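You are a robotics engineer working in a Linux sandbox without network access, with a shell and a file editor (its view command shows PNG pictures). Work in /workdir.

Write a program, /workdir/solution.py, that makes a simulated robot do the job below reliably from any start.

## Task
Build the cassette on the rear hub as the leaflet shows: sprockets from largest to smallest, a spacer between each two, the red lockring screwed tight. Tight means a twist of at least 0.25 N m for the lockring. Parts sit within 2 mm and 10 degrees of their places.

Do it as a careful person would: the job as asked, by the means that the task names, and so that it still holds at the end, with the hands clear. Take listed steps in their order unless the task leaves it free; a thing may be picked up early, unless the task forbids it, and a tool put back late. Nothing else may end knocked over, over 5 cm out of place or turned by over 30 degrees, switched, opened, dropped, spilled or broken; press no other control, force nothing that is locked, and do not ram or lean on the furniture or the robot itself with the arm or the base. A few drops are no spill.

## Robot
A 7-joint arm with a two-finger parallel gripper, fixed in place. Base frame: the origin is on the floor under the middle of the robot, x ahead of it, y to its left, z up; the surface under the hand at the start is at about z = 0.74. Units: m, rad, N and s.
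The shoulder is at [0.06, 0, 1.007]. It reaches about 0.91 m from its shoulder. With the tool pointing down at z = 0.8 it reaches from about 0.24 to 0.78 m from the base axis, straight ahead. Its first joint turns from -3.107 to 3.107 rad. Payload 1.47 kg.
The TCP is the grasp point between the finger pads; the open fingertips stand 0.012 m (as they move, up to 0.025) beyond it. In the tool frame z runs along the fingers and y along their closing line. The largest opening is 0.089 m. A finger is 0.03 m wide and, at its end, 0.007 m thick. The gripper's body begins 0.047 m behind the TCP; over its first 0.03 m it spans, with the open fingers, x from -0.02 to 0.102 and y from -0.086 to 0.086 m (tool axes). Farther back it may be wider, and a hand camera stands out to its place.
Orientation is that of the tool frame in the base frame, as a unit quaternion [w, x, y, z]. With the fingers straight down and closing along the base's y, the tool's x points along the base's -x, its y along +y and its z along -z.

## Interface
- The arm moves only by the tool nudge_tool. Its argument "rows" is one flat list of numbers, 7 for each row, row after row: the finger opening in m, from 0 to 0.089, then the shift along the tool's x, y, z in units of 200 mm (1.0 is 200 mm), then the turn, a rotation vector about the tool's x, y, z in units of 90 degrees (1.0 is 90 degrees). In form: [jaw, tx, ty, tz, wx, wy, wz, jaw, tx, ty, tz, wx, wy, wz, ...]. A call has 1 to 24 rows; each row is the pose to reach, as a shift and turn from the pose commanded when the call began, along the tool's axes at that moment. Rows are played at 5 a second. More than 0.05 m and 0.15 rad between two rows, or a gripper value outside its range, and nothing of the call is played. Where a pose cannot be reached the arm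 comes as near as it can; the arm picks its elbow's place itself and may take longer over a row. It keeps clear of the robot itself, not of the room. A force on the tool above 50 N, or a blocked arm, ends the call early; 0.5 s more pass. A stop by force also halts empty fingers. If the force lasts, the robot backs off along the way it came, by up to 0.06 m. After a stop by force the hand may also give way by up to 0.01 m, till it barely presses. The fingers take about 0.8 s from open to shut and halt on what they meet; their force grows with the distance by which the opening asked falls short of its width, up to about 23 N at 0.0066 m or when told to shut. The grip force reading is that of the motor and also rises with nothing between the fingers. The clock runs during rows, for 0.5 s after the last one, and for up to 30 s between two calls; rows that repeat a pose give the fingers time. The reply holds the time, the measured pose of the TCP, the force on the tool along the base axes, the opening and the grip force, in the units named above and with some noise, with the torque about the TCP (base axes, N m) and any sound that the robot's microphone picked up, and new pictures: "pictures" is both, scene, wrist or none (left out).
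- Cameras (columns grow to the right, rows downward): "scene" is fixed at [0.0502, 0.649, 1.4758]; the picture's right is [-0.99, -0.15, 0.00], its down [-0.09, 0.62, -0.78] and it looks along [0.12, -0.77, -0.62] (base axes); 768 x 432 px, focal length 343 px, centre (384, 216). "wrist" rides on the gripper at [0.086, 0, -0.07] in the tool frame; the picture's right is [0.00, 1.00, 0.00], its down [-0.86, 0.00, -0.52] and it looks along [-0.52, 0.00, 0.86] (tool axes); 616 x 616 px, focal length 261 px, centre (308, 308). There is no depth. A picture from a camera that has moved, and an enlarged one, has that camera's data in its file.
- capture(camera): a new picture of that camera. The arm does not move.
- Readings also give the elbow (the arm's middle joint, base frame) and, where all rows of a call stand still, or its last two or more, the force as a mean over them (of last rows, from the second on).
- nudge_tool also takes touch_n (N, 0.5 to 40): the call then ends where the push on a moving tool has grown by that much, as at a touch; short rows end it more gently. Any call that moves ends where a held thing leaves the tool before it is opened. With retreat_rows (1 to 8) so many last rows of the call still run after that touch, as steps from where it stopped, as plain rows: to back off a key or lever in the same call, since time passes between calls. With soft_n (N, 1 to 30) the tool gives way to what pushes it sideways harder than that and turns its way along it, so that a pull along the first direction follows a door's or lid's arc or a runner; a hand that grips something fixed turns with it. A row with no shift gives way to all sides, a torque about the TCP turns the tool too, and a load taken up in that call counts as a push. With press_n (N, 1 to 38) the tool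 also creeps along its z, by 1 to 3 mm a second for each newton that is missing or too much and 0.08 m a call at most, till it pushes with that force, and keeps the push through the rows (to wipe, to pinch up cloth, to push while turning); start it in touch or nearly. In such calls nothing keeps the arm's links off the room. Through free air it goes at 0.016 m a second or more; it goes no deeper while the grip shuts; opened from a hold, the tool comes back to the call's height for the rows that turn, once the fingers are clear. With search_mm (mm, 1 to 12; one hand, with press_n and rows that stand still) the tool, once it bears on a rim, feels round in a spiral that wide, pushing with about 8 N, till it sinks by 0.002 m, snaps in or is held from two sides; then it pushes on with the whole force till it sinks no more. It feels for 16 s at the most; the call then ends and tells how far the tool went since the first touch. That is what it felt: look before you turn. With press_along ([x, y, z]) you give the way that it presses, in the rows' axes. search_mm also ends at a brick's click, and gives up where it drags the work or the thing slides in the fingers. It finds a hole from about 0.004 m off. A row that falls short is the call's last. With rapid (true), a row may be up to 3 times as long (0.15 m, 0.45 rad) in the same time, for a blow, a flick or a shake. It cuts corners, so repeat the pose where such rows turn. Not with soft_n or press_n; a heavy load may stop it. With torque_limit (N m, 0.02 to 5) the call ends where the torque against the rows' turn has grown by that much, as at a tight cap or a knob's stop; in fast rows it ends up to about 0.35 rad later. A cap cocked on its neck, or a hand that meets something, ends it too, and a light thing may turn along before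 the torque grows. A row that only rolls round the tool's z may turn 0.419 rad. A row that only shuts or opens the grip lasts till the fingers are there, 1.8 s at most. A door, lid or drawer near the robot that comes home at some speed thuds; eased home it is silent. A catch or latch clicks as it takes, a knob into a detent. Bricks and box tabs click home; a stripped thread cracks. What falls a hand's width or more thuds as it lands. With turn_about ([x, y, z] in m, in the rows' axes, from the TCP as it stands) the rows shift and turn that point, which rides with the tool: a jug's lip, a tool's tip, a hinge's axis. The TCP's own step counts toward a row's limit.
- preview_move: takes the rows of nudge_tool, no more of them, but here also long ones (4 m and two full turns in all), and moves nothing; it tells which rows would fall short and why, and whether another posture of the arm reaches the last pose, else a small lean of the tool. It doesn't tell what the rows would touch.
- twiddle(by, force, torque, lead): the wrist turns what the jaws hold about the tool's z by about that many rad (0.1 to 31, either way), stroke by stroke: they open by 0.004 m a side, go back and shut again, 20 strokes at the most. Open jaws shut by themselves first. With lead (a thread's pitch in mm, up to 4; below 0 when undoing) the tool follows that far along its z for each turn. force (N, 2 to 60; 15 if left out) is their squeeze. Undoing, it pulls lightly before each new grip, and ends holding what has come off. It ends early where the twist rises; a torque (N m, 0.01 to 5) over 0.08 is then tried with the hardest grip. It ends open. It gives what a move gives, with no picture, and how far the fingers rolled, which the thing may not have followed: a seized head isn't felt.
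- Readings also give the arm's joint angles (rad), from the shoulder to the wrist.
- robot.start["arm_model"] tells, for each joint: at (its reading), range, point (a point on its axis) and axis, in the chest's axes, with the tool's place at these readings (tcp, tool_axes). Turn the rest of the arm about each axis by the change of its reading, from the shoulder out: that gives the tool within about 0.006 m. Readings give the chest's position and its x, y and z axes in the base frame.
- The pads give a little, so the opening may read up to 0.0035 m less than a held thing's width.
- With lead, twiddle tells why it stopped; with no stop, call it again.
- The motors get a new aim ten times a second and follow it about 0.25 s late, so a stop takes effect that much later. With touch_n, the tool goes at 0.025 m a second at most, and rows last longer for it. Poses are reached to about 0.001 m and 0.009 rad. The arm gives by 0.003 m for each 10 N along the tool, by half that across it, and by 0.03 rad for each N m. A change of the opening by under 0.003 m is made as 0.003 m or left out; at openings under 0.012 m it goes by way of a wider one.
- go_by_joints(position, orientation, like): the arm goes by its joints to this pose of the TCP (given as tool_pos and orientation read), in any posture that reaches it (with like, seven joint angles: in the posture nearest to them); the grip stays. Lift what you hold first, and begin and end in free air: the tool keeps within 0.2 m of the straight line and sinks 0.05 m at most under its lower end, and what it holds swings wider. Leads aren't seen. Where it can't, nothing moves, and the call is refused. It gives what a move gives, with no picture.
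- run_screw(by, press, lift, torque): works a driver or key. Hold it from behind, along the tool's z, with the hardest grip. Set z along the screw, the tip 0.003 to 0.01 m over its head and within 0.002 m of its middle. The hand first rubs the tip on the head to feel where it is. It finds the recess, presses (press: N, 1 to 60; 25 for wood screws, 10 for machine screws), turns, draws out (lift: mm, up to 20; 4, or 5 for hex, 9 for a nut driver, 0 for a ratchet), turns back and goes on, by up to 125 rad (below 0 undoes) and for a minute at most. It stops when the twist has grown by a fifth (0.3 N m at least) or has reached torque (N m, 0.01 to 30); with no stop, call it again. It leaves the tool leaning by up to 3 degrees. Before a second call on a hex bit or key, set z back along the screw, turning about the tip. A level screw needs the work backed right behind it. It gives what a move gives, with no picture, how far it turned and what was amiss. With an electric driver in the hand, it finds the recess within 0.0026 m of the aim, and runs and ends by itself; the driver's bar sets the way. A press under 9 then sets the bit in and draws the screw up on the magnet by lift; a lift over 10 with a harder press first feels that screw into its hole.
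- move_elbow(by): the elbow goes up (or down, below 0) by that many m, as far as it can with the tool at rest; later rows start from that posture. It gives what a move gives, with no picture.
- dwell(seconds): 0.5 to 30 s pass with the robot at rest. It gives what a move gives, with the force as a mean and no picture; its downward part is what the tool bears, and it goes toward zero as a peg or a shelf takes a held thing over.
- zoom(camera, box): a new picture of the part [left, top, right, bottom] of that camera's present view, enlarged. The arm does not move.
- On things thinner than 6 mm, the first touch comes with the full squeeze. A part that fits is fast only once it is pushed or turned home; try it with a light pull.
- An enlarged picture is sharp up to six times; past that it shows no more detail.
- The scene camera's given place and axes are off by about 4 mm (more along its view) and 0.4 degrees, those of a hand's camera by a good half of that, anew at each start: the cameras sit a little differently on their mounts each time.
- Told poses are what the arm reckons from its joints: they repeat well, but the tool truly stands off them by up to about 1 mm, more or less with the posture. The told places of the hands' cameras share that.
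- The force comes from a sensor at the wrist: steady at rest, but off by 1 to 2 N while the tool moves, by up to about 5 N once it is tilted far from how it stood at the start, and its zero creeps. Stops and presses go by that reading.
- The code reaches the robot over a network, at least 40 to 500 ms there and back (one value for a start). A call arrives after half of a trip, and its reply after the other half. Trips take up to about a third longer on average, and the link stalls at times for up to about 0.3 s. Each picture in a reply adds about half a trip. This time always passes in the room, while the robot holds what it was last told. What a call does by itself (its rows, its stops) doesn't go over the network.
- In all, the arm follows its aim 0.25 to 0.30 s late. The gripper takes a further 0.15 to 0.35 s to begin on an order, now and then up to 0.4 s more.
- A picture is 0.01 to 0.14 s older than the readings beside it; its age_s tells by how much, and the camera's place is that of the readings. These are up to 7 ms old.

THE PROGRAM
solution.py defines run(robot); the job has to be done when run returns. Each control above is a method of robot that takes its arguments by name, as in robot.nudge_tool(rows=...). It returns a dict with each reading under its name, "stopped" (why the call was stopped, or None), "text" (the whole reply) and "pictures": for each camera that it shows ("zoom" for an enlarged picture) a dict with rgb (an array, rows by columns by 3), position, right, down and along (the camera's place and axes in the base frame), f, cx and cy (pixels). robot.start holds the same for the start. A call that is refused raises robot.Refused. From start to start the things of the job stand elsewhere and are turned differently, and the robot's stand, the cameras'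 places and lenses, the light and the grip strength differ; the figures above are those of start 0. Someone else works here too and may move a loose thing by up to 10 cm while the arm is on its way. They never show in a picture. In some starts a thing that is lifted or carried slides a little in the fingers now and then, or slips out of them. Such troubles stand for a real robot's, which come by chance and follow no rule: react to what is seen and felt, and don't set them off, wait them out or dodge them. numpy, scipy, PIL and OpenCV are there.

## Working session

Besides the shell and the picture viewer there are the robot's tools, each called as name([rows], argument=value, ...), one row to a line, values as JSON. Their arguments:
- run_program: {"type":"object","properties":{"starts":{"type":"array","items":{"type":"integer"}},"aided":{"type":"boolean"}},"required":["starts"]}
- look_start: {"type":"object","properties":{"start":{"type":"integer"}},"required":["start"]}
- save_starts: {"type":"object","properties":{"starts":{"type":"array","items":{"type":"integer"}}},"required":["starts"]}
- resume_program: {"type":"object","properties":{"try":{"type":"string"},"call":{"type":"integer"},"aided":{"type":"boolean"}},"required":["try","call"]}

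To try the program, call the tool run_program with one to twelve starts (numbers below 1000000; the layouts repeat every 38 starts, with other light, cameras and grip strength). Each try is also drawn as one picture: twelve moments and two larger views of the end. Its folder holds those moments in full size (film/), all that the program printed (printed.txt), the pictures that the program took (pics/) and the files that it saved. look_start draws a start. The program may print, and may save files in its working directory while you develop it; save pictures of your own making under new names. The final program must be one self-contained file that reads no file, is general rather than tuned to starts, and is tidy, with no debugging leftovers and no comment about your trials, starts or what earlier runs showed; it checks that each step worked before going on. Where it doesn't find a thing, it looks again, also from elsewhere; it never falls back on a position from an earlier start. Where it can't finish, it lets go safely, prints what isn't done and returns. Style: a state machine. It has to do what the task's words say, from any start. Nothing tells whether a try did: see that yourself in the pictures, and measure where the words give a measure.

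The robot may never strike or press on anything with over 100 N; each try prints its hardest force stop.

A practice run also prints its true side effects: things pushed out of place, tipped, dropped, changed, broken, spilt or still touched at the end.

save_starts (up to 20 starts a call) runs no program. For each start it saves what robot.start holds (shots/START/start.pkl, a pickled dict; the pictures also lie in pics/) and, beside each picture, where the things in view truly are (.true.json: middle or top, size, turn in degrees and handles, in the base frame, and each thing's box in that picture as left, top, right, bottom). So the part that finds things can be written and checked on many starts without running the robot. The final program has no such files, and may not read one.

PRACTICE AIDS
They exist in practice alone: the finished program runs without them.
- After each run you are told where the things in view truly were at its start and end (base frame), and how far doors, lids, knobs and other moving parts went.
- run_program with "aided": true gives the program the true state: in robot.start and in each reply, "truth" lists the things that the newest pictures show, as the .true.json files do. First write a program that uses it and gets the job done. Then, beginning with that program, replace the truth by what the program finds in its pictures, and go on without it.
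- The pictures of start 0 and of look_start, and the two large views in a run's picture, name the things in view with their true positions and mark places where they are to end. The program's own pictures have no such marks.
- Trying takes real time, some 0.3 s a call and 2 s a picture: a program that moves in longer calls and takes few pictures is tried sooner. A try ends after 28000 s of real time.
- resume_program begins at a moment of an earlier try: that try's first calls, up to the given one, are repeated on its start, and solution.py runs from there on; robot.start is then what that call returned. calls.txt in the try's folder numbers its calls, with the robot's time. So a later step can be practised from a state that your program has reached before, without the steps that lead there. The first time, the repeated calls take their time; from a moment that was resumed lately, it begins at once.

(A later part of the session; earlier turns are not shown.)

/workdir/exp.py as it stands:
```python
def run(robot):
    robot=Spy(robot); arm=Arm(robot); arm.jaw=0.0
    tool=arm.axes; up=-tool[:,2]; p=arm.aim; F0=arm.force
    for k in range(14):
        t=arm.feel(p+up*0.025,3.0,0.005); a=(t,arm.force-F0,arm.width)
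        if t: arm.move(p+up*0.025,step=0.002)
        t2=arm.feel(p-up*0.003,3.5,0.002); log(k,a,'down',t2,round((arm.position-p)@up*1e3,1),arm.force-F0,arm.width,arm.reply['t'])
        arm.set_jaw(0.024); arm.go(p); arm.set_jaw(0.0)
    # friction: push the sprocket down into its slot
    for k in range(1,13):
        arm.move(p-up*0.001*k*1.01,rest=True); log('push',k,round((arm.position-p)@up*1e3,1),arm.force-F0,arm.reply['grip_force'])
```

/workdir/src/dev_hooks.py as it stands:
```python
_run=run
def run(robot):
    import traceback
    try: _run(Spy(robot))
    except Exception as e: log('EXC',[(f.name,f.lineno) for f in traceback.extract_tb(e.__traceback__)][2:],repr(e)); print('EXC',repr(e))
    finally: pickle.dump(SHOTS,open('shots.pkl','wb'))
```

resume_program(try="020_start8", call=25)

```text
start 8: the program ran to its end; ended at 191 s after 82 calls; force stops 0; side effects: cs cog28 is still touched; picture: runs/021_start8/film.png
truly, at the start (base frame, m): twenty-eight tooth sprocket middle [0.522, -0.105, 0.806], turned -120.0 degrees; sprocket spacer middle [0.578, -0.306, 0.759], turned -116.0 degrees; twenty-four tooth sprocket middle [0.584, 0.004, 0.798], turned -120.0 degrees; sprocket spacer middle [0.545, -0.374, 0.759], turned -116.0 degrees; twenty-one tooth sprocket middle [0.541, 0.028, 0.793], turned -120.0 degrees; sprocket spacer middle [0.513, -0.442, 0.759], turned -116.0 degrees; eighteen tooth sprocket middle [0.48, -0.081, 0.787], turned -120.0 degrees; sprocket spacer middle [0.646, -0.339, 0.759], turned -116.0 degrees; sixteen tooth sprocket middle [0.437, -0.057, 0.783], turned -119.0 degrees; sprocket spacer middle [0.614, -0.407, 0.759], turned -116.0 degrees; fourteen tooth sprocket middle [0.499,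 0.052, 0.779], turned -119.0 degrees; lockring middle [0.582, -0.475, 0.761], turned -116.0 degrees
truly, at the end (base frame, m): twenty-eight tooth sprocket middle [0.524, -0.106, 0.806], turned -120.0 degrees; sprocket spacer middle [0.578, -0.306, 0.759], turned -116.0 degrees; twenty-four tooth sprocket middle [0.583, 0.005, 0.798], turned -120.0 degrees; sprocket spacer middle [0.545, -0.374, 0.759], turned -116.0 degrees; twenty-one tooth sprocket middle [0.54, 0.029, 0.792], turned -120.0 degrees; sprocket spacer middle [0.513, -0.442, 0.759], turned -116.0 degrees; eighteen tooth sprocket middle [0.479, -0.08, 0.787], turned -120.0 degrees; sprocket spacer middle [0.646, -0.339, 0.759], turned -116.0 degrees; sixteen tooth sprocket middle [0.438, -0.057, 0.783], turned -119.0 degrees; sprocket spacer middle [0.614, -0.407, 0.759], turned -116.0 degrees; fourteen tooth sprocket middle [0.499, 0.052, 0.779], turned -119.0 degrees; lockring middle [0.582, -0.475, 0.761], turned -116.0 degrees; sprocket rack middle [0.511, -0.029, 0.751], turned -119.0 degrees; spacer board middle [0.58, -0.391, 0.748], turned -116.0 degrees; leaflet middle [0.852, -0.196, 0.873], turned -81.0 degrees
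```

```bash
cd /workdir && cut -c1-200 runs/021_start8/log.txt
```

```text
[2] 0 (False, array([-0.02,  0.  , -1.53]), 0.0019) down True 21.5 [ 0.18  0.1  -0.43] 0.0019 40.3
[7] 1 (False, array([-0.22, -0.1 , -1.33]), 0.0019) down True 0.1 [-0.32  0.    0.37] 0.0019 50.6
[12] 2 (False, array([ 0.08,  0.1 , -1.83]), 0.0019) down True 0.2 [-0.02  0.    0.07] 0.0019 60.7
[17] 3 (False, array([ 0.08,  0.2 , -1.53]), 0.0019) down True -0.1 [-0.02  0.1   0.17] 0.0019 71.0
[22] 4 (False, array([-0.22, -0.1 , -1.63]), 0.0019) down True 19.4 [-0.22 -0.1   0.17] 0.0019 79.4
[27] 5 (False, array([-0.12,  0.  , -1.43]), 0.0019) down True 0.4 [-0.12 -0.1  -0.03] 0.0019 89.7
[32] 6 (False, array([-0.12,  0.2 , -1.63]), 0.0019) down True 0.5 [-0.32  0.2   0.27] 0.0019 100.1
[37] 7 (False, array([ 0.08,  0.2 , -1.63]), 0.0019) down True 3.0 [-0.62  0.3   0.47] 0.0019 110.1
[42] 8 (False, array([-0.42, -0.3 , -1.53]), 0.0019) down True -0.2 [-0.32  0.1   0.17] 0.0019 120.5
[47] 9 (False, array([-0.32, -0.3 , -1.43]), 0.0019) down True -0.4 [-0.12  0.1   0.37] 0.0019 130.8
[52] 10 (False, array([-0.02,  0.  , -1.43]), 0.0019) down True -0.2 [-0.72  0.2   0.47] 0.0019 141.1
[57] 11 (False, array([-0.22,  0.2 , -1.73]), 0.0019) down True -0.2 [-0.22 -0.1   0.07] 0.0019 151.4
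[62] 12 (False, array([-0.22,  0.3 , -1.53]), 0.0019) down True -0.4 [-0.32  0.    0.17] 0.0019 162.2
[67] 13 (False, array([-0.42,  0.2 , -1.53]), 0.0019) down True 20.9 [-0.62 -0.6   0.27] 0.0019 170.4
[71] push 1 0.1 [-0.35 -0.01  2.11] 24.8
[72] push 2 0.1 [-0.83  0.03  4.05] 24.8
[73] push 3 0.1 [-1.61  0.22  6.04] 24.5
[74] push 4 0.1 [-2.17 -0.4   7.62] 25.1
[75] push 5 0.0 [-2.93  0.15  9.65] 24.9
[76] push 6 0.1 [-2.64  0.44 10.81] 24.8
[77] push 7 -0.4 [-3.64  0.56 12.89] 24.9
[78] push 8 -0.4 [-3.66  0.43 14.3 ] 24.7
[79] push 9 -0.4 [-4.09  0.46 15.97] 24.5
[80] push 10 -4.8 [-6.01  0.96 24.05] 24.7
[81] push 11 -6.7 [-5.41  1.51 22.34] 24.2
[82] push 12 -7.3 [-6.02  1.33 23.29] 24.6
```

```bash
cd /workdir && wc -l src/*.py && cat build.py
```

```text
   98 src/a_head.py
  110 src/b_view.py
   73 src/c1_hub.py
   82 src/c2_parts.py
  204 src/d_arm.py
   23 src/dev.py
    6 src/dev_hooks.py
  291 src/e_job.py
   17 src/z_run.py
  904 total
import sys,glob
# build.py exp  -> src pieces + dev + exp.py ; build.py final -> only src pieces
mode=sys.argv[1] if len(sys.argv)>1 else 'exp'
parts=sorted(p for p in glob.glob('src/*.py') if 'dev' not in p)
if mode=='exp': parts=[p for p in parts if not p.startswith('src/z')]+['src/dev.py',sys.argv[2] if len(sys.argv)>2 else 'exp.py']
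elif mode=='dev': parts=parts+['src/dev.py','src/dev_hooks.py']
txt=''.join(open(p).read() for p in parts)
open('solution.py','w').write(txt.rstrip()+'\n')
compile(txt,'solution.py','exec'); print(mode,len(txt.splitlines()),'lines')
```

```bash
cd /workdir && cat src/a_head.py src/b_view.py src/d_arm.py
```

```text
"""Builds a bicycle cassette on an upright rear hub.

Sprockets are pinched by their faces out of the rack, turned level (number up)
and lowered onto the splines by feel. Spacers and the lockring are taken by
their rims from above. Each part is pressed home and its height is checked
before the next one is fetched. Units: m, rad, N.
"""
import cv2
import numpy as np
from scipy.ndimage import map_coordinates
from scipy.optimize import least_squares, minimize
from scipy.spatial.transform import Rotation

UP = np.array([0.0, 0.0, 1.0])
DEG = np.pi / 180
TABLE_Z = 0.74
TRAVEL_Z = 0.975            # height of the TCP at which the fingers clear everything
EYE_Z = 1.05                # height of the hand camera for close looks

# The hub; heights are counted from the top of its upper flange.
FLANGE_Z = TABLE_Z + 0.112
HOLE_COUNT, HOLE_CIRCLE = 18, 0.025
SPLINE_PITCH, SPLINE_RADIUS, SPLINE_HALF = 40 * DEG, 0.0173, 6.7 * DEG
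SEAT, SPLINE_TOP, THREAD_TOP, AXLE_TOP = 0.006, 0.0353, 0.041, 0.053
AXLE_RADIUS, AXLE_LEVEL = 0.005, 0.049

# The parts.
SPROCKET_THICK, SPACER_THICK, LOCKRING_THICK = 0.0018, 0.0036, 0.009
RING_OUTER, SPACER_INNER, LOCKRING_INNER = 0.021, 0.0177, 0.0165
CHAIN_PITCH = 0.0127
TEETH = (28, 24, 21, 18, 16, 14)
TOOTH_SHARES = np.array([0.075, 0.18, 0.30, 0.40, 0.5])          # of a pitch, from a tooth's middle
TOOTH_RISES = np.array([2.8, 0.0, -2.6, -3.7, -4.0]) / 1000      # over the pitch circle

# The rack: for each sprocket its middle (right, away, up) and its lean.
RACK_SIZE, BOARD_SIZE = (0.25, 0.14), (0.23, 0.14)
RACK_SPIN = 10 * DEG
RACK_SLOTS = {28: (0.0625, 0.049, 0.066, 3), 24: (-0.0625, 0.049, 0.058, 3),
              21: (-0.0625, -0.001, 0.053, 2), 18: (0.0625, 0.0, 0.047, 2),
              16: (0.0625, -0.0485, 0.043, 0), 14: (-0.0625, -0.049, 0.039, 0)}
RAIL_Z = TABLE_Z + 0.017


# ---------------------------------------------------------------- geometry

def unit(v):
    v = np.asarray(v, float)
    return v / np.linalg.norm(v)


def heading(angle):
    return np.array([np.cos(angle), np.sin(angle), 0.0])


def bearing(v):
    return float(np.arctan2(v[1], v[0]))


def turn(rotvec):
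    return cv2.Rodrigues(np.asarray(rotvec, float))[0]


def turn_of(matrix):
    return Rotation.from_matrix(matrix).as_rotvec()


def axes(z, x):
    """The frame with this z axis whose x axis is nearest to x."""
    z = unit(z)
    x = unit(x - z * (z @ x))
    return np.column_stack([x, np.cross(z, x), z])


def at_height(point, z):
    return np.array([point[0], point[1], z])


def wrap(angle, period=2 * np.pi):
    return (angle + period / 2) % period - period / 2


def pitch_radius(teeth):
    return CHAIN_PITCH / (2 * np.sin(np.pi / teeth))


def fingertip(opening):
    """How far the fingertips stand beyond the TCP; they swing on 55 mm links."""
    return np.sqrt(0.055 ** 2 - (opening / 2 - 0.009) ** 2) - 0.030


class Trouble(Exception):
    """A step did not work out."""


class Slipped(Trouble):
    """The part has left the fingers."""


# ---------------------------------------------------------------- pictures

class View:
    """A picture with its camera; mount is a correction (shift, turn) in the camera's axes."""

    def __init__(self, picture, mount=np.zeros(6)):
        self.picture = picture
        self.rgb = picture["rgb"].astype(np.float32)
        self.focal = picture["f"]
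        self.centre = np.array([picture["cx"], picture["cy"]])
        self.set_mount(mount)

    def set_mount(self, mount):
        told = np.column_stack([self.picture[k] for k in ("right", "down", "along")])
        self.eye = self.picture["position"] + told @ mount[:3]
        self.axes = told @ turn(mount[3:])

    def pixel(self, points):
        local = (points - self.eye) @ self.axes
        return self.centre + self.focal * local[..., :2] / np.maximum(local[..., 2:], 1e-3)

    def on_level(self, pixels, z):
        """Where the rays through these pixels meet the height z."""
        rays = np.c_[(pixels - self.centre) / self.focal, np.ones(len(pixels))] @ self.axes.T
        return self.eye + rays * ((z - self.eye[2]) / rays[:, 2:])

    def sample(self, image, points):
        pixels = self.pixel(points) - 0.5
        return map_coordinates(image, [pixels[..., 1], pixels[..., 0]], order=1, mode="nearest")

    def warp(self, points):
        pixels = (self.pixel(points) - 0.5).astype(np.float32)
        return cv2.remap(self.rgb, pixels[..., 0], pixels[..., 1], cv2.INTER_LINEAR)


class Plan:
    """What a view shows of a level plane, as seen from straight above."""

    def __init__(self, view, middle, half, step):
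        self.step = step
        line = np.arange(-round(half / step), round(half / step) + 1) * step
        self.points = middle + np.stack(np.broadcast_arrays(line[None], line[:, None], 0.0), -1)
        self.rgb = view.warp(self.points)
        self.seen = self.rgb.sum(-1) > 0
        red, green, blue = np.log(self.rgb + 6).transpose(2, 0, 1)
        self.light = np.log(self.rgb.mean(-1) + 6)
        self.red = ramp(red - green, 0.55, 0.8)
        self.wood = ramp(red - blue, 0.25, 0.45) * (1 - self.red)
        self.table = ramp(blue - red, 0.03, 0.13)
        self.grey = ramp(-abs(red - blue - 0.1), -0.5, -0.2) * self.seen

    def offsets(self, reach):
        """The x and y of the cells of a kernel of that reach."""
        line = np.arange(-int(reach / self.step) - 1, int(reach / self.step) + 2) * self.step
        return np.meshgrid(line, line)

    def point(self, column, row):
        return self.points[0, 0] + np.array([column, row, 0.0]) * self.step


def ramp(values, low, high):
    return np.clip((values - low) / (high - low), 0, 1).astype(np.float32)


def mean_under(image, kernel):
    kernel = kernel.astype(np.float32)
    return cv2.filter2D(image, -1, kernel / kernel.sum(), borderType=cv2.BORDER_CONSTANT)


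def peaks(score, apart, count):
    """The highest separate peaks as (value, column, row)."""
    score, found = score.copy(), []
    for _ in range(count):
        _, value, _, (column, row) = cv2.minMaxLoc(score)
        found.append((value, column, row))
        cv2.circle(score, (column, row), int(apart), -1e6, -1)
    return found


def find_trays(view, middle, half, size=RACK_SIZE):
    """Wooden rectangles on the table as (middle, direction of the long side), best first."""
    plan = Plan(view, at_height(middle, TABLE_Z + 0.01), half, 0.004)
    x, y = plan.offsets(0.17)
    inside, around = plan.wood - plan.table, plan.table - plan.wood
    yaws = np.arange(0, 180, 3) * DEG
    scores = []
    for yaw in yaws:
        out = np.maximum(abs(x * np.cos(yaw) + y * np.sin(yaw)) - size[0] / 2,
                         abs(y * np.cos(yaw) - x * np.sin(yaw)) - size[1] / 2)
        within, beside = mean_under(inside, out < 0), mean_under(around, (out > 0) & (out < 0.02))
        scores.append(np.where(np.minimum(within, beside + 0.3) > 0.4, within + beside, 0))
    scores = np.array(scores)
    return [(plan.point(column, row), yaws[scores[:, row, column].argmax()])
            for value, column, row in peaks(scores.max(0), 0.14 / plan.step, 2) if value > 0]


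def find_red_feet(view, middle, half):
    """Red patches on the table that could be the hub's foot, the likeliest first."""
    plan = Plan(view, at_height(middle, TABLE_Z + 0.01), half, 0.002)
    radius = np.hypot(*plan.offsets(0.08))
    score = mean_under(plan.red, radius < 0.06) * mean_under(plan.table, abs(radius - 0.07) < 0.01)
    feet = []
    for value, column, row in peaks(score, 0.08 / plan.step, 3):
        near = np.linalg.norm(plan.points - plan.point(column, row), axis=-1) < 0.075
        patch = plan.points[near & (plan.red > 0.5)]
        if value > 0.01 and len(patch):
            feet.append(patch.mean(0))
    return feet


# ---------------------------------------------------------------- the arm

CAMERA_AT = np.array([0.086, 0.0, -0.07])
CAMERA_AXES = np.column_stack([[0, 1, 0], unit([-0.855, 0, -0.519]), unit([-0.519, 0, 0.855])])


class Linkage:
    """The arm's kinematics, kept to postures with the elbow on top."""

    def __init__(self, start):
        model = start["arm_model"]
        origin, chest = np.array(start["chest position"]), np.array(start["chest axes"]).T
        self.readings = np.array(model["at"])
        self.limits = np.array(model["range"])
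        self.points = origin + np.array(model["point"]) @ chest.T
        self.directions = np.array([unit(chest @ a) for a in model["axis"]])
        self.tcp = origin + chest @ model["tcp"]
        self.tool = chest @ np.array(model["tool_axes"]).T
        self.shoulder = self.points[0]

    def forward(self, joints):
        rotation, shift, points, directions = np.eye(3), np.zeros(3), [], []
        for point, direction, angle in zip(self.points, self.directions, joints - self.readings):
            points.append(rotation @ point + shift)
            directions.append(rotation @ direction)
            step = turn(direction * angle)
            shift = shift + rotation @ (point - step @ point)
            rotation = rotation @ step
        return rotation @ self.tcp + shift, rotation @ self.tool, np.array(points), np.array(directions)

    def posture(self, position, tool):
        """Joint angles for this pose, well inside their limits, or None."""
        wrist = position - 0.25 * tool[:, 2] - self.shoulder
        swing = tool[:, 2] @ np.cross(UP, unit(at_height(wrist, 0)))
        joints = np.array([bearing(wrist), 0.5, 0.0, 1.5, 2.0 * swing, 1.2, 0.0])
        joints[6] = turn_of(self.forward(joints)[1].T @ tool)[2]
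        free = np.array([1, 1, 0, 1, 1, 1, 1])
        for _ in range(40):
            tcp, frame, points, directions = self.forward(joints)
            error = np.r_[position - tcp, 0.3 * turn_of(tool @ frame.T)]
            if np.linalg.norm(error) < 2e-4:
                joints[6] = wrap(joints[6])
                inside = np.minimum(joints - self.limits[:, 0], self.limits[:, 1] - joints).min()
                return joints if inside > 0.25 and joints[3] > 0.62 and joints[5] > 0.3 else None
            jacobian = np.vstack([np.cross(directions, tcp - points).T, 0.3 * directions.T]) * free
            step = jacobian.T @ np.linalg.solve(jacobian @ jacobian.T + 1e-4 * np.eye(6), error)
            joints = joints + step * min(1.0, 0.4 / abs(step).max())
        return None


class Arm:
    """Moves and readings in the base frame. aim and aim_axes are the commanded pose."""

    def __init__(self, robot):
        self.robot = robot
        self.linkage = Linkage(robot.start)
        self.mount = np.zeros(6)
        self.holding = None
        self.read(robot.start)
        self.jaw = min(self.width, 0.089)
        self.aim, self.aim_axes = self.position, self.axes

    def read(self, reply):
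        w, x, y, z = reply["orientation"]
        self.position = np.array(reply["tool_pos"])
        self.axes = Rotation.from_quat([x, y, z, w]).as_matrix()
        self.force = np.array(reply.get("mean force", reply["wrist_force"]))
        self.torque = np.array(reply["wrist_torque"])
        self.width = reply["gripper_width"]
        self.joints = np.array(reply["joint angles"])
        self.reply = reply
        if self.holding and (self.width < 0.4 * self.holding or "left the tool" in str(reply["stopped"])):
            self.holding = None
            self.aim, self.aim_axes = self.position, self.axes
            raise Slipped("the part slipped out of the fingers")

    def outward(self, point):
        return unit(at_height(point - self.linkage.shoulder, 0))

    def move(self, position, tool=None, step=0.04, turn_step=0.12, rest=False, **options):
        """Goes along a straight line. Tells whether the tool got to its end."""
        tool = self.aim_axes if tool is None else tool
        while True:
            start, frame = self.aim, self.aim_axes
            shift, twist = frame.T @ (position - start), turn_of(frame.T @ tool)
            count = max(1, int(np.ceil(max(np.linalg.norm(shift) / step,
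                                           np.linalg.norm(twist) / turn_step))))
            shares = np.arange(1, min(count, 22) + 1) / count
            shares = np.r_[shares, [1.0, 1.0]] if rest and count <= 22 else shares
            rows = [float(v) for s in shares
                    for v in (self.jaw, *(s * shift / 0.2), *(s * twist / (np.pi / 2)))]
            self.read(self.robot.nudge_tool(rows=rows, **options))
            self.aim = start + frame @ shift * shares[-1]
            self.aim_axes = frame @ turn(twist * shares[-1])
            if self.reply["stopped"] or self.astray(0.008, 0.06):
                way = np.r_[shift, 0.05 * twist]
                gone = np.r_[frame.T @ (self.position - start), 0.05 * turn_of(frame.T @ self.axes)]
                share = np.clip(gone @ way / (way @ way + 1e-12), 0, 1)
                self.aim, self.aim_axes = start + frame @ shift * share, frame @ turn(twist * share)
                self.resync(0.004, 0.03)
                return False
            if count <= 22:
                return True

    def astray(self, distance, angle):
        return (np.linalg.norm(self.position - self.aim) > distance
                or np.linalg.norm(turn_of(self.axes.T @ self.aim_axes)) > angle)

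    def resync(self, distance=0.0008, angle=0.012):
        """Takes the measured pose for the commanded one if the two have drifted apart."""
        if self.astray(distance, angle):
            self.aim, self.aim_axes = self.position, self.axes

    def go(self, position, tool=None, step=0.04):
        """A straight move through free air that has to get there."""
        if not self.move(position, tool, step, rest=True):
            raise Trouble("the arm was stopped on its way")
        self.resync()

    def feel(self, position, push=2.0, step=0.001):
        """A slow straight move that ends at a touch. Tells whether there was one."""
        return not self.move(position, step=step, touch_n=push)

    def rest(self):
        """The steady force and torque on the tool."""
        self.read(self.robot.dwell(seconds=0.6))
        return self.force, self.torque

    def set_jaw(self, opening):
        self.jaw, self.holding = opening, None
        self.move(self.aim, rest=True)

    def grasp(self, width):
        """Shuts the fingers on a part of that width."""
        self.set_jaw(0.0)
        if not max(0.4 * width, width - 0.004) < self.width < width + 0.002:
            raise Trouble("the fingers did not close on the part")
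        self.holding = width

    def leaned(self, position, tool):
        """The tool's axes, leaned back towards the shoulder as far as this position needs it."""
        for angle in np.arange(0, 45, 3) * DEG:
            leaned = turn(np.cross(self.outward(position), UP) * angle) @ tool
            if self.linkage.posture(position, leaned) is not None:
                return leaned
        raise Trouble("a place is out of reach")

    def rise(self, z):
        """Straight up to that height."""
        above = at_height(self.aim, z)
        if z > self.aim[2]:
            self.go(above, self.leaned(above, self.aim_axes), step=0.025)

    def travel(self, position, tool, halves=True):
        """Goes through free air into the standard posture for this pose."""
        joints = self.linkage.posture(position, tool)
        if joints is None:
            return self.go(position, tool)
        x, y, z, w = Rotation.from_matrix(tool).as_quat()
        try:
            self.read(self.robot.go_by_joints(position=position.tolist(), like=joints.tolist(),
                                              orientation=[float(v) for v in (w, x, y, z)]))
        except self.robot.Refused:
            if not halves:
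                return self.go(position, tool)
            half, half_tool = self.linkage.forward((self.joints + joints) / 2)[:2]
            half[2] = max(half[2], min(position[2], self.position[2]))
            self.travel(half, half_tool, False)
            return self.travel(position, tool, False)
        self.aim, self.aim_axes = position, tool
        if self.reply["stopped"] or np.linalg.norm(self.position - position) > 0.008:
            self.aim, self.aim_axes = self.position, self.axes
            raise Trouble("the arm was stopped on its way")

    def hand_down(self, point, side, lean=0.0, offset=np.zeros(3)):
        """The pose with the fingers down, the camera towards side and the tool's point offset
        at point. The hand leans back towards the shoulder by lean, or more if reach needs it."""
        across = np.cross(self.outward(point), UP)
        for angle in np.arange(lean, 50 * DEG, 3 * DEG):
            tool = turn(across * angle) @ axes(-UP, side)
            position = point - tool @ offset
            if self.linkage.posture(position, tool) is not None:
                return position, tool
        raise Trouble("a place is out of reach")

    def eye_to(self, eye, side, lean=0.0):
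        position, tool = self.hand_down(eye, side, lean, CAMERA_AT)
        self.travel(position + UP * max(0.0, TRAVEL_Z - 0.02 - position[2]), tool)

    def look(self):
        return View(self.robot.capture(camera="wrist")["pictures"]["wrist"], self.mount)

    def zoom(self, point, size):
        """An enlarged picture of the square of that size around the point."""
        camera = self.robot.start["pictures"]["wrist"]
        width, focal = camera["rgb"].shape[1], camera["f"]
        local = CAMERA_AXES.T @ (self.axes.T @ (point - self.position) - CAMERA_AT)
        stretch = np.linalg.norm(local) / local[2]
        half = np.clip(focal * stretch * size / local[2] / 2, width / 12, width / 2)
        middle = np.clip(width / 2 + focal * local[:2] / local[2], half, width - half)
        box = np.r_[middle - half, middle + half].tolist()
        return View(self.robot.zoom(camera="wrist", box=box)["pictures"]["zoom"], self.mount)
```

```bash
cd /workdir && cat src/e_job.py src/z_run.py src/dev.py src/dev_hooks.py
```

```text
# ---------------------------------------------------------------- the job

SPACER, LOCKRING = "spacer", "lockring"
STACK = (28, SPACER, 24, SPACER, 21, SPACER, 18, SPACER, 16, SPACER, 14, LOCKRING)
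# For each sprocket: the radius down to which it is pinched, and the height at which it is let go.
PINCH = {28: (0.030, 0.024), 24: (0.030, 0.028), 21: (0.028, 0.031),
         18: (0.027, 0.033), 16: (0.0245, 0.035), 14: (0.0235, 0.039)}


class Cassette:
    """The state machine. Each state is a method that returns the next one."""

    def __init__(self, robot):
        self.robot, self.arm = robot, Arm(robot)
        self.done = 0
        self.hub = None
        self.level_axis = self.down_axis = None

    @property
    def part(self):
        return STACK[self.done]

    def seat(self):
        """The height of the underside of the present part once it is home."""
        return self.hub[2] + SEAT + sum(SPACER_THICK if part == SPACER else SPROCKET_THICK
                                        for part in STACK[:self.done])

    def begin(self):
        trays = find_trays(View(self.robot.start["pictures"]["scene"]), np.array([0.45, 0, 0]), 0.9)
        self.bench = np.mean([middle for middle, _ in trays], 0)
        self.arm.set_jaw(0.024)
        return self.survey

    def survey(self):
        arm = self.arm
        out = arm.outward(self.bench)
        arm.eye_to(at_height(self.bench - 0.08 * out, 1.22), out, 27 * DEG)
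        view = arm.look()
        trays = find_trays(view, self.bench, 0.45)
        self.rings = {SPACER: [], LOCKRING: []}
        for middle, yaw in trays:
            close = arm.zoom(middle, 0.32)
            rings = {kind: [ring for _, ring in find_rings(close, middle, 0.14, kind == LOCKRING)]
                     for kind in (SPACER, LOCKRING)}
            yaw = yaw if heading(yaw + np.pi / 2) @ arm.outward(middle) > 0 else yaw + np.pi
            if rings[SPACER] or rings[LOCKRING]:
                self.board, self.rings = (middle, yaw), rings
            else:
                self.rack, self.rack_seen = (middle, yaw), False
        self.feet = find_red_feet(view, self.bench, 0.35)
        return self.measure_hub if self.hub is None else self.next_part

    def measure_hub(self):
        arm = self.arm
        guess = at_height(self.feet[0], FLANGE_Z)
        out = arm.outward(guess)
        left = np.cross(UP, out)
        arm.eye_to(at_height(guess, EYE_Z + 0.03), out, 12 * DEG)
        view = arm.zoom(guess, 0.13)
        guess, pixels = find_holes(view, guess, 0.035)
        sightings = [(view, pixels)]
        for shift, side, lean in ((-0.07 * out - 0.03 * left, -left, 0), (-0.06 * left, out - left, 15),
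                                  (-0.07 * out, out, 20), (0.06 * left, out + left, 15),
                                  (-0.07 * out + 0.03 * left, left, 0)):
            arm.eye_to(at_height(guess + shift, EYE_Z), side, lean * DEG)
            view = arm.zoom(guess + UP * 0.01, 0.085)
            holes = find_holes(view, guess, 0.008)
            if holes:
                sightings.append((view, holes[1]))
        self.hub, hole, arm.mount, error = solve_hub(sightings, guess)
        self.spline = max((hole, hole + SPLINE_PITCH / 2), key=lambda phase: sum(
            spline_evidence(view, self.hub, phase) for view, _ in sightings))
        self.approach = bearing(out) + 50 * DEG
        self.hub_tool = axes(-UP, heading(self.approach - np.pi / 2))
        log("hub", self.hub, self.spline / DEG, arm.mount, error)
        return self.next_part

    def next_part(self):
        if self.done == len(STACK):
            return None
        log("== part", self.part)
        if self.part in (SPACER, LOCKRING):
            return self.find_ring
        return self.find_sprocket if self.rack_seen else self.view_rack

    def view_rack(self):
        arm, (rack, _) = self.arm, self.rack
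        out = arm.outward(rack)
        arm.eye_to(at_height(rack, EYE_Z + 0.08), out, 21 * DEG)
        middle, yaw = min(find_trays(arm.look(), rack, 0.25), key=lambda t: np.linalg.norm(t[0] - rack))
        self.rack = middle, yaw if heading(yaw + np.pi / 2) @ out > 0 else yaw + np.pi
        self.rack_seen = True
        log("rack", self.rack)
        return self.find_sprocket

    def find_sprocket(self):
        arm, (rack, yaw) = self.arm, self.rack
        across, away, up, lean = RACK_SLOTS[self.part]
        right, back = heading(yaw), heading(yaw + np.pi / 2)
        guess = at_height(rack + across * right + away * back, TABLE_Z + up)
        arm.eye_to(at_height(guess - 0.15 * back, EYE_Z), -right)
        view = arm.zoom(guess, 2 * pitch_radius(self.part) + 0.045)
        middle, yaw, lean, spin, clear = fit_sprocket(view, self.part, guess, yaw, lean * DEG, 0.016)
        log("sprocket", middle, np.array([yaw, lean, spin]) / DEG, clear)
        assert clear > 0.25
        self.rack = (middle - across * heading(yaw) - away * heading(yaw + np.pi / 2), yaw)
        self.found = middle, yaw, lean, spin
        return self.pick_sprocket

    def pick_sprocket(self):
        arm, (middle, yaw, lean, spin) = self.arm, self.found
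        right, up, face = upright(yaw, lean).T
        reach = PINCH[self.part][0] + fingertip(SPROCKET_THICK)
        depth = pitch_radius(self.part) + 0.012 - PINCH[self.part][0]
        for slant in sorted(np.arange(-30, 31, 3) * DEG, key=abs):
            tool = turn(face * slant) @ axes(-up, -right)
            pinch = middle - tool[:, 2] * reach
            ready = pinch - tool[:, 2] * depth
            if all(arm.linkage.posture(p, tool) is not None for p in (pinch, ready)):
                break
        else:
            raise Trouble("a sprocket is out of reach")
        arm.jaw = 0.024
        above = at_height(ready, TRAVEL_Z)
        arm.travel(above, arm.leaned(above, tool))
        arm.go(ready, tool)
        empty = arm.force
        if arm.feel(pinch, 3.0, 0.003):
            raise Trouble("the fingers met something")
        arm.grasp(SPROCKET_THICK)
        self.grip = tool.T @ (middle - pinch), tool.T @ upright(yaw, lean, spin)
        arm.go(pinch + up * 0.025, step=0.005)
        log("weight", arm.force - empty, arm.width, "slant", slant / DEG)
        arm.rise(1.03)
        return self.fit_sprocket

    def held_pose(self, point, frame):
        """The pose of the tool that puts the held part at this point, with these axes."""
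        tool = frame @ self.grip[1].T
        return point - tool @ self.grip[0], tool

    def held_point(self):
        return self.arm.position + self.arm.axes @ self.grip[0]

    def feel_axis(self, axis, frame, bore, thickness):
        """Where the held part is concentric with the hub, from three touches of its bore on the axle."""
        arm, touches = self.arm, []
        level = self.hub[2] + AXLE_LEVEL - thickness / 2
        back = bearing(-heading(self.approach) if self.part not in TEETH else -frame @ self.grip[1][2])
        spread = (80 if self.part in TEETH else 120) * DEG
        for angle in (back - spread, back, back + spread):
            arm.go(*self.held_pose(at_height(axis, level), frame), step=0.005)
            if not arm.feel(arm.aim + 0.022 * heading(angle), 1.5):
                raise Trouble("the axle was not felt")
            touches.append(self.held_point()[:2])
        fit = least_squares(lambda v: np.r_[np.linalg.norm(touches - v[:2], axis=1) - v[2],
                                            0.5 * (v[2] - bore + AXLE_RADIUS)],
                            np.r_[axis[:2], bore], x_scale=0.001)
        axis = np.r_[fit.x[:2], axis[2]]
        log("felt", axis - self.hub, fit.x[2], fit.fun)
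        arm.go(*self.held_pose(at_height(axis, level), frame), step=0.005)
        return axis

    def fit_sprocket(self):
        arm = self.arm
        spins = self.spline + SPLINE_PITCH * (np.arange(9) + 0.5)
        spin = max(spins, key=lambda s: (turn(UP * s) @ self.grip[1].T)[:, 2] @ heading(self.approach))
        release = self.hub[2] + PINCH[self.part][1]
        axis = self.hub if self.level_axis is None else self.level_axis
        arm.travel(*self.held_pose(at_height(axis, 1.03), turn(UP * spin)))
        arm.go(*self.held_pose(at_height(axis, self.hub[2] + AXLE_TOP + 0.01), turn(UP * spin)))
        twists = iter(np.array([5, -5, 10, -10, 15, -15, 20]) * DEG)
        twist, top = 0.0, self.hub[2] + THREAD_TOP + 0.005
        if self.level_axis is None:
            axis = self.feel_axis(axis, turn(UP * spin), 0.0169, 0.0)
        for _ in range(4):
            frame = turn(UP * (spin + twist))
            arm.go(*self.held_pose(at_height(axis, top), frame), step=0.005)
            free = arm.force
            touched = arm.feel(self.held_pose(at_height(axis, release), frame)[0], 4.0)
            height = self.held_point()[2] - self.hub[2]
            log("lowered", touched, self.held_point() - self.hub, arm.force - free)
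            if not touched or height < max(SPLINE_TOP - 0.002, PINCH[self.part][1] + 0.001):
                break
            arm.go(at_height(arm.aim, top), step=0.005)
            if height > (THREAD_TOP + SPLINE_TOP) / 2 + SPROCKET_THICK / 2:
                axis = self.feel_axis(axis, frame, 0.0169, 0.0)
            else:
                twist = next(twists)
        else:
            raise Trouble("the sprocket does not go on")
        self.level_axis = axis
        arm.set_jaw(0.012)
        log("opened", arm.force - free, arm.width)
        arm.go(arm.aim - arm.aim_axes[:, 2] * 0.045, step=0.008)
        arm.go(at_height(arm.aim, 1.0))
        return self.press_home

    def press_home(self):
        arm = self.arm
        axis = self.hub
        arm.jaw = 0.038
        tips = fingertip(arm.jaw)
        if self.part != SPACER:
            above = at_height(axis, TRAVEL_Z)
            arm.travel(above, arm.leaned(above, self.hub_tool))
        arm.go(at_height(axis, self.hub[2] + AXLE_TOP + tips), self.hub_tool)
        snap(arm, self.hub + UP * 0.02, "before press")
        top = self.seat() + (SPACER_THICK if self.part == SPACER else SPROCKET_THICK)
        for _ in range(3):
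            free = arm.force
            touched = arm.feel(at_height(axis, top + tips - 0.004), 4.0, 0.001)
            log("pressed", touched, arm.position[2] - tips - top, arm.force - free, arm.width)
            if arm.position[2] - tips - top < 0.002:
                break
        arm.rise(TRAVEL_Z)
        self.done += 1
        return self.next_part

    def find_ring(self):
        arm, (_, yaw) = self.arm, self.board
        guess = min(self.rings[self.part], key=lambda ring: np.linalg.norm(ring - self.hub))
        arm.jaw = 0.056
        arm.eye_to(at_height(guess, EYE_Z), heading(yaw))
        rings = find_rings(arm.zoom(guess, 0.1), guess, 0.04, self.part == LOCKRING, step=0.00025)
        log("ring", rings[0], rings[0][1] - guess)
        self.found = guess[:] = rings[0][1]
        return self.pick_ring

    def pick_ring(self):
        arm, ring, (_, yaw) = self.arm, self.found, self.board
        tips = fingertip(2 * RING_OUTER)
        tool = axes(-UP, heading(yaw))
        lift = 0.001 if self.part == LOCKRING else -0.004
        pinch = ring + UP * (tips + lift)
        above = at_height(pinch, TRAVEL_Z)
        arm.travel(above, arm.leaned(above, tool))
        arm.go(pinch + UP * 0.02, tool)
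        if arm.feel(pinch, 3.0, 0.003):
            raise Trouble("the fingers met something")
        arm.grasp(2 * RING_OUTER)
        self.grip = tool.T @ (ring - pinch), tool.T
        arm.go(pinch + UP * 0.02, step=0.005)
        log("gripped", arm.width)
        arm.rise(TRAVEL_Z)
        return self.fit_ring

    def fit_ring(self):
        arm = self.arm
        frame = self.hub_tool @ self.grip[1]
        axis = self.hub if self.down_axis is None else self.down_axis
        thickness = LOCKRING_THICK if self.part == LOCKRING else SPACER_THICK
        above = self.held_pose(at_height(axis, TRAVEL_Z), frame)
        arm.travel(above[0], arm.leaned(*above))
        arm.go(*self.held_pose(at_height(axis, self.hub[2] + AXLE_TOP + 0.01), frame))
        if self.down_axis is None or self.part == LOCKRING:
            axis = self.feel_axis(axis, frame, LOCKRING_INNER if self.part == LOCKRING else SPACER_INNER, 0.003)
        top = self.hub[2] + THREAD_TOP + 0.004
        for _ in range(5):
            arm.go(*self.held_pose(at_height(axis, top), frame), step=0.005)
            free = arm.force
            touched = arm.feel(self.held_pose(at_height(axis, self.seat()), frame)[0], 2.5)
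            under = self.held_point()
            log("lowered", touched, under - self.hub, under[2] - self.seat(), arm.force - free)
            if self.part == LOCKRING:
                return self.tighten
            if under[2] < max(self.seat() + 0.0055, self.hub[2] + SPLINE_TOP - 0.003):
                break
            arm.go(self.held_pose(at_height(axis, top), frame)[0], step=0.005)
            axis = self.feel_axis(axis, frame, SPACER_INNER, thickness)
        else:
            raise Trouble("the spacer does not go on")
        self.down_axis = axis
        arm.set_jaw(0.052)
        arm.rise(self.hub[2] + AXLE_TOP + 0.025)
        self.rings[SPACER] = [ring for ring in self.rings[SPACER] if np.linalg.norm(ring - self.found) > 0.01]
        return self.press_home

    def tighten(self):
        arm = self.arm
        snap(arm, self.hub + UP * 0.04, "lockring set")
        arm.holding = None
        for _ in range(2):
            arm.read(self.robot.twiddle(by=31, force=20, torque=0.45, lead=1.0))
            log(arm.reply["text"])
        arm.resync(0, 0)
        arm.set_jaw(0.06)
        arm.rise(TRAVEL_Z)
        snap(arm, self.hub + UP * 0.04, "end")
        self.done += 1
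        return self.next_part


def run(robot):
    job = Cassette(robot)
    state = job.begin
    slips = 0
    while state:
        try:
            state = state()
        except Slipped:
            log("SLIP", state.__name__, job.arm.position, job.arm.reply["t"])
            slips += 1
            if slips > 5:
                raise
            job.arm.set_jaw(0.024 if job.part in TEETH else 0.056)
            job.arm.rise(1.0)
            state = job.next_part


import pickle
np.set_printoptions(precision=4,suppress=True,linewidth=170)
SHOTS=[]; LOG=open('log.txt','w'); CALLS=[0]; SNAP=True
def log(*a): print('[%d]'%CALLS[0],*[round(float(x),4) if isinstance(x,float) else x for x in a],file=LOG,flush=True)
def keep(v,tag,**kw):
    SHOTS.append(dict(tag=tag,pic=dict(v.picture),**kw)); return v
def snap(arm,point,tag):
    if SNAP: keep(arm.zoom(point,0.14),tag); log('snap',tag)
class Spy:
    """dev"""
    def __init__(s,r): s.r=r; s.start=r.start; s.Refused=r.Refused; s.f=open('trace.txt','w')
    def __getattr__(s,n):
        def call(**kw):
            CALLS[0]+=1
            try: r=getattr(s.r,n)(**kw)
            except Exception as e: print(CALLS[0],n,'REFUSED',e,file=s.f,flush=True); raise
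            rows=kw.get('rows'); o={k:v for k,v in kw.items() if k not in('rows','like','orientation','position','box')}
            print(CALLS[0],n,o,(len(rows)//7,np.round(np.array(rows[-7:])*[1e3,200,200,200,90,90,90],1).tolist()) if rows else '','->',r.get('t'),r.get('tool_pos'),'F',r.get('mean force',r.get('wrist_force')),'T',r.get('wrist_torque'),'w',r.get('gripper_width'),'J',r.get('joint angles') if n=='go_by_joints' else '',r.get('stopped') or '',file=s.f,flush=True)
            for k,p in r.get('pictures',{}).items(): SHOTS.append(dict(tag=n,call=CALLS[0],pic=dict(p)))
            return r
        return call
_run=run
def run(robot):
    import traceback
    try: _run(Spy(robot))
    except Exception as e: log('EXC',[(f.name,f.lineno) for f in traceback.extract_tb(e.__traceback__)][2:],repr(e)); print('EXC',repr(e))
    finally: pickle.dump(SHOTS,open('shots.pkl','wb'))
```

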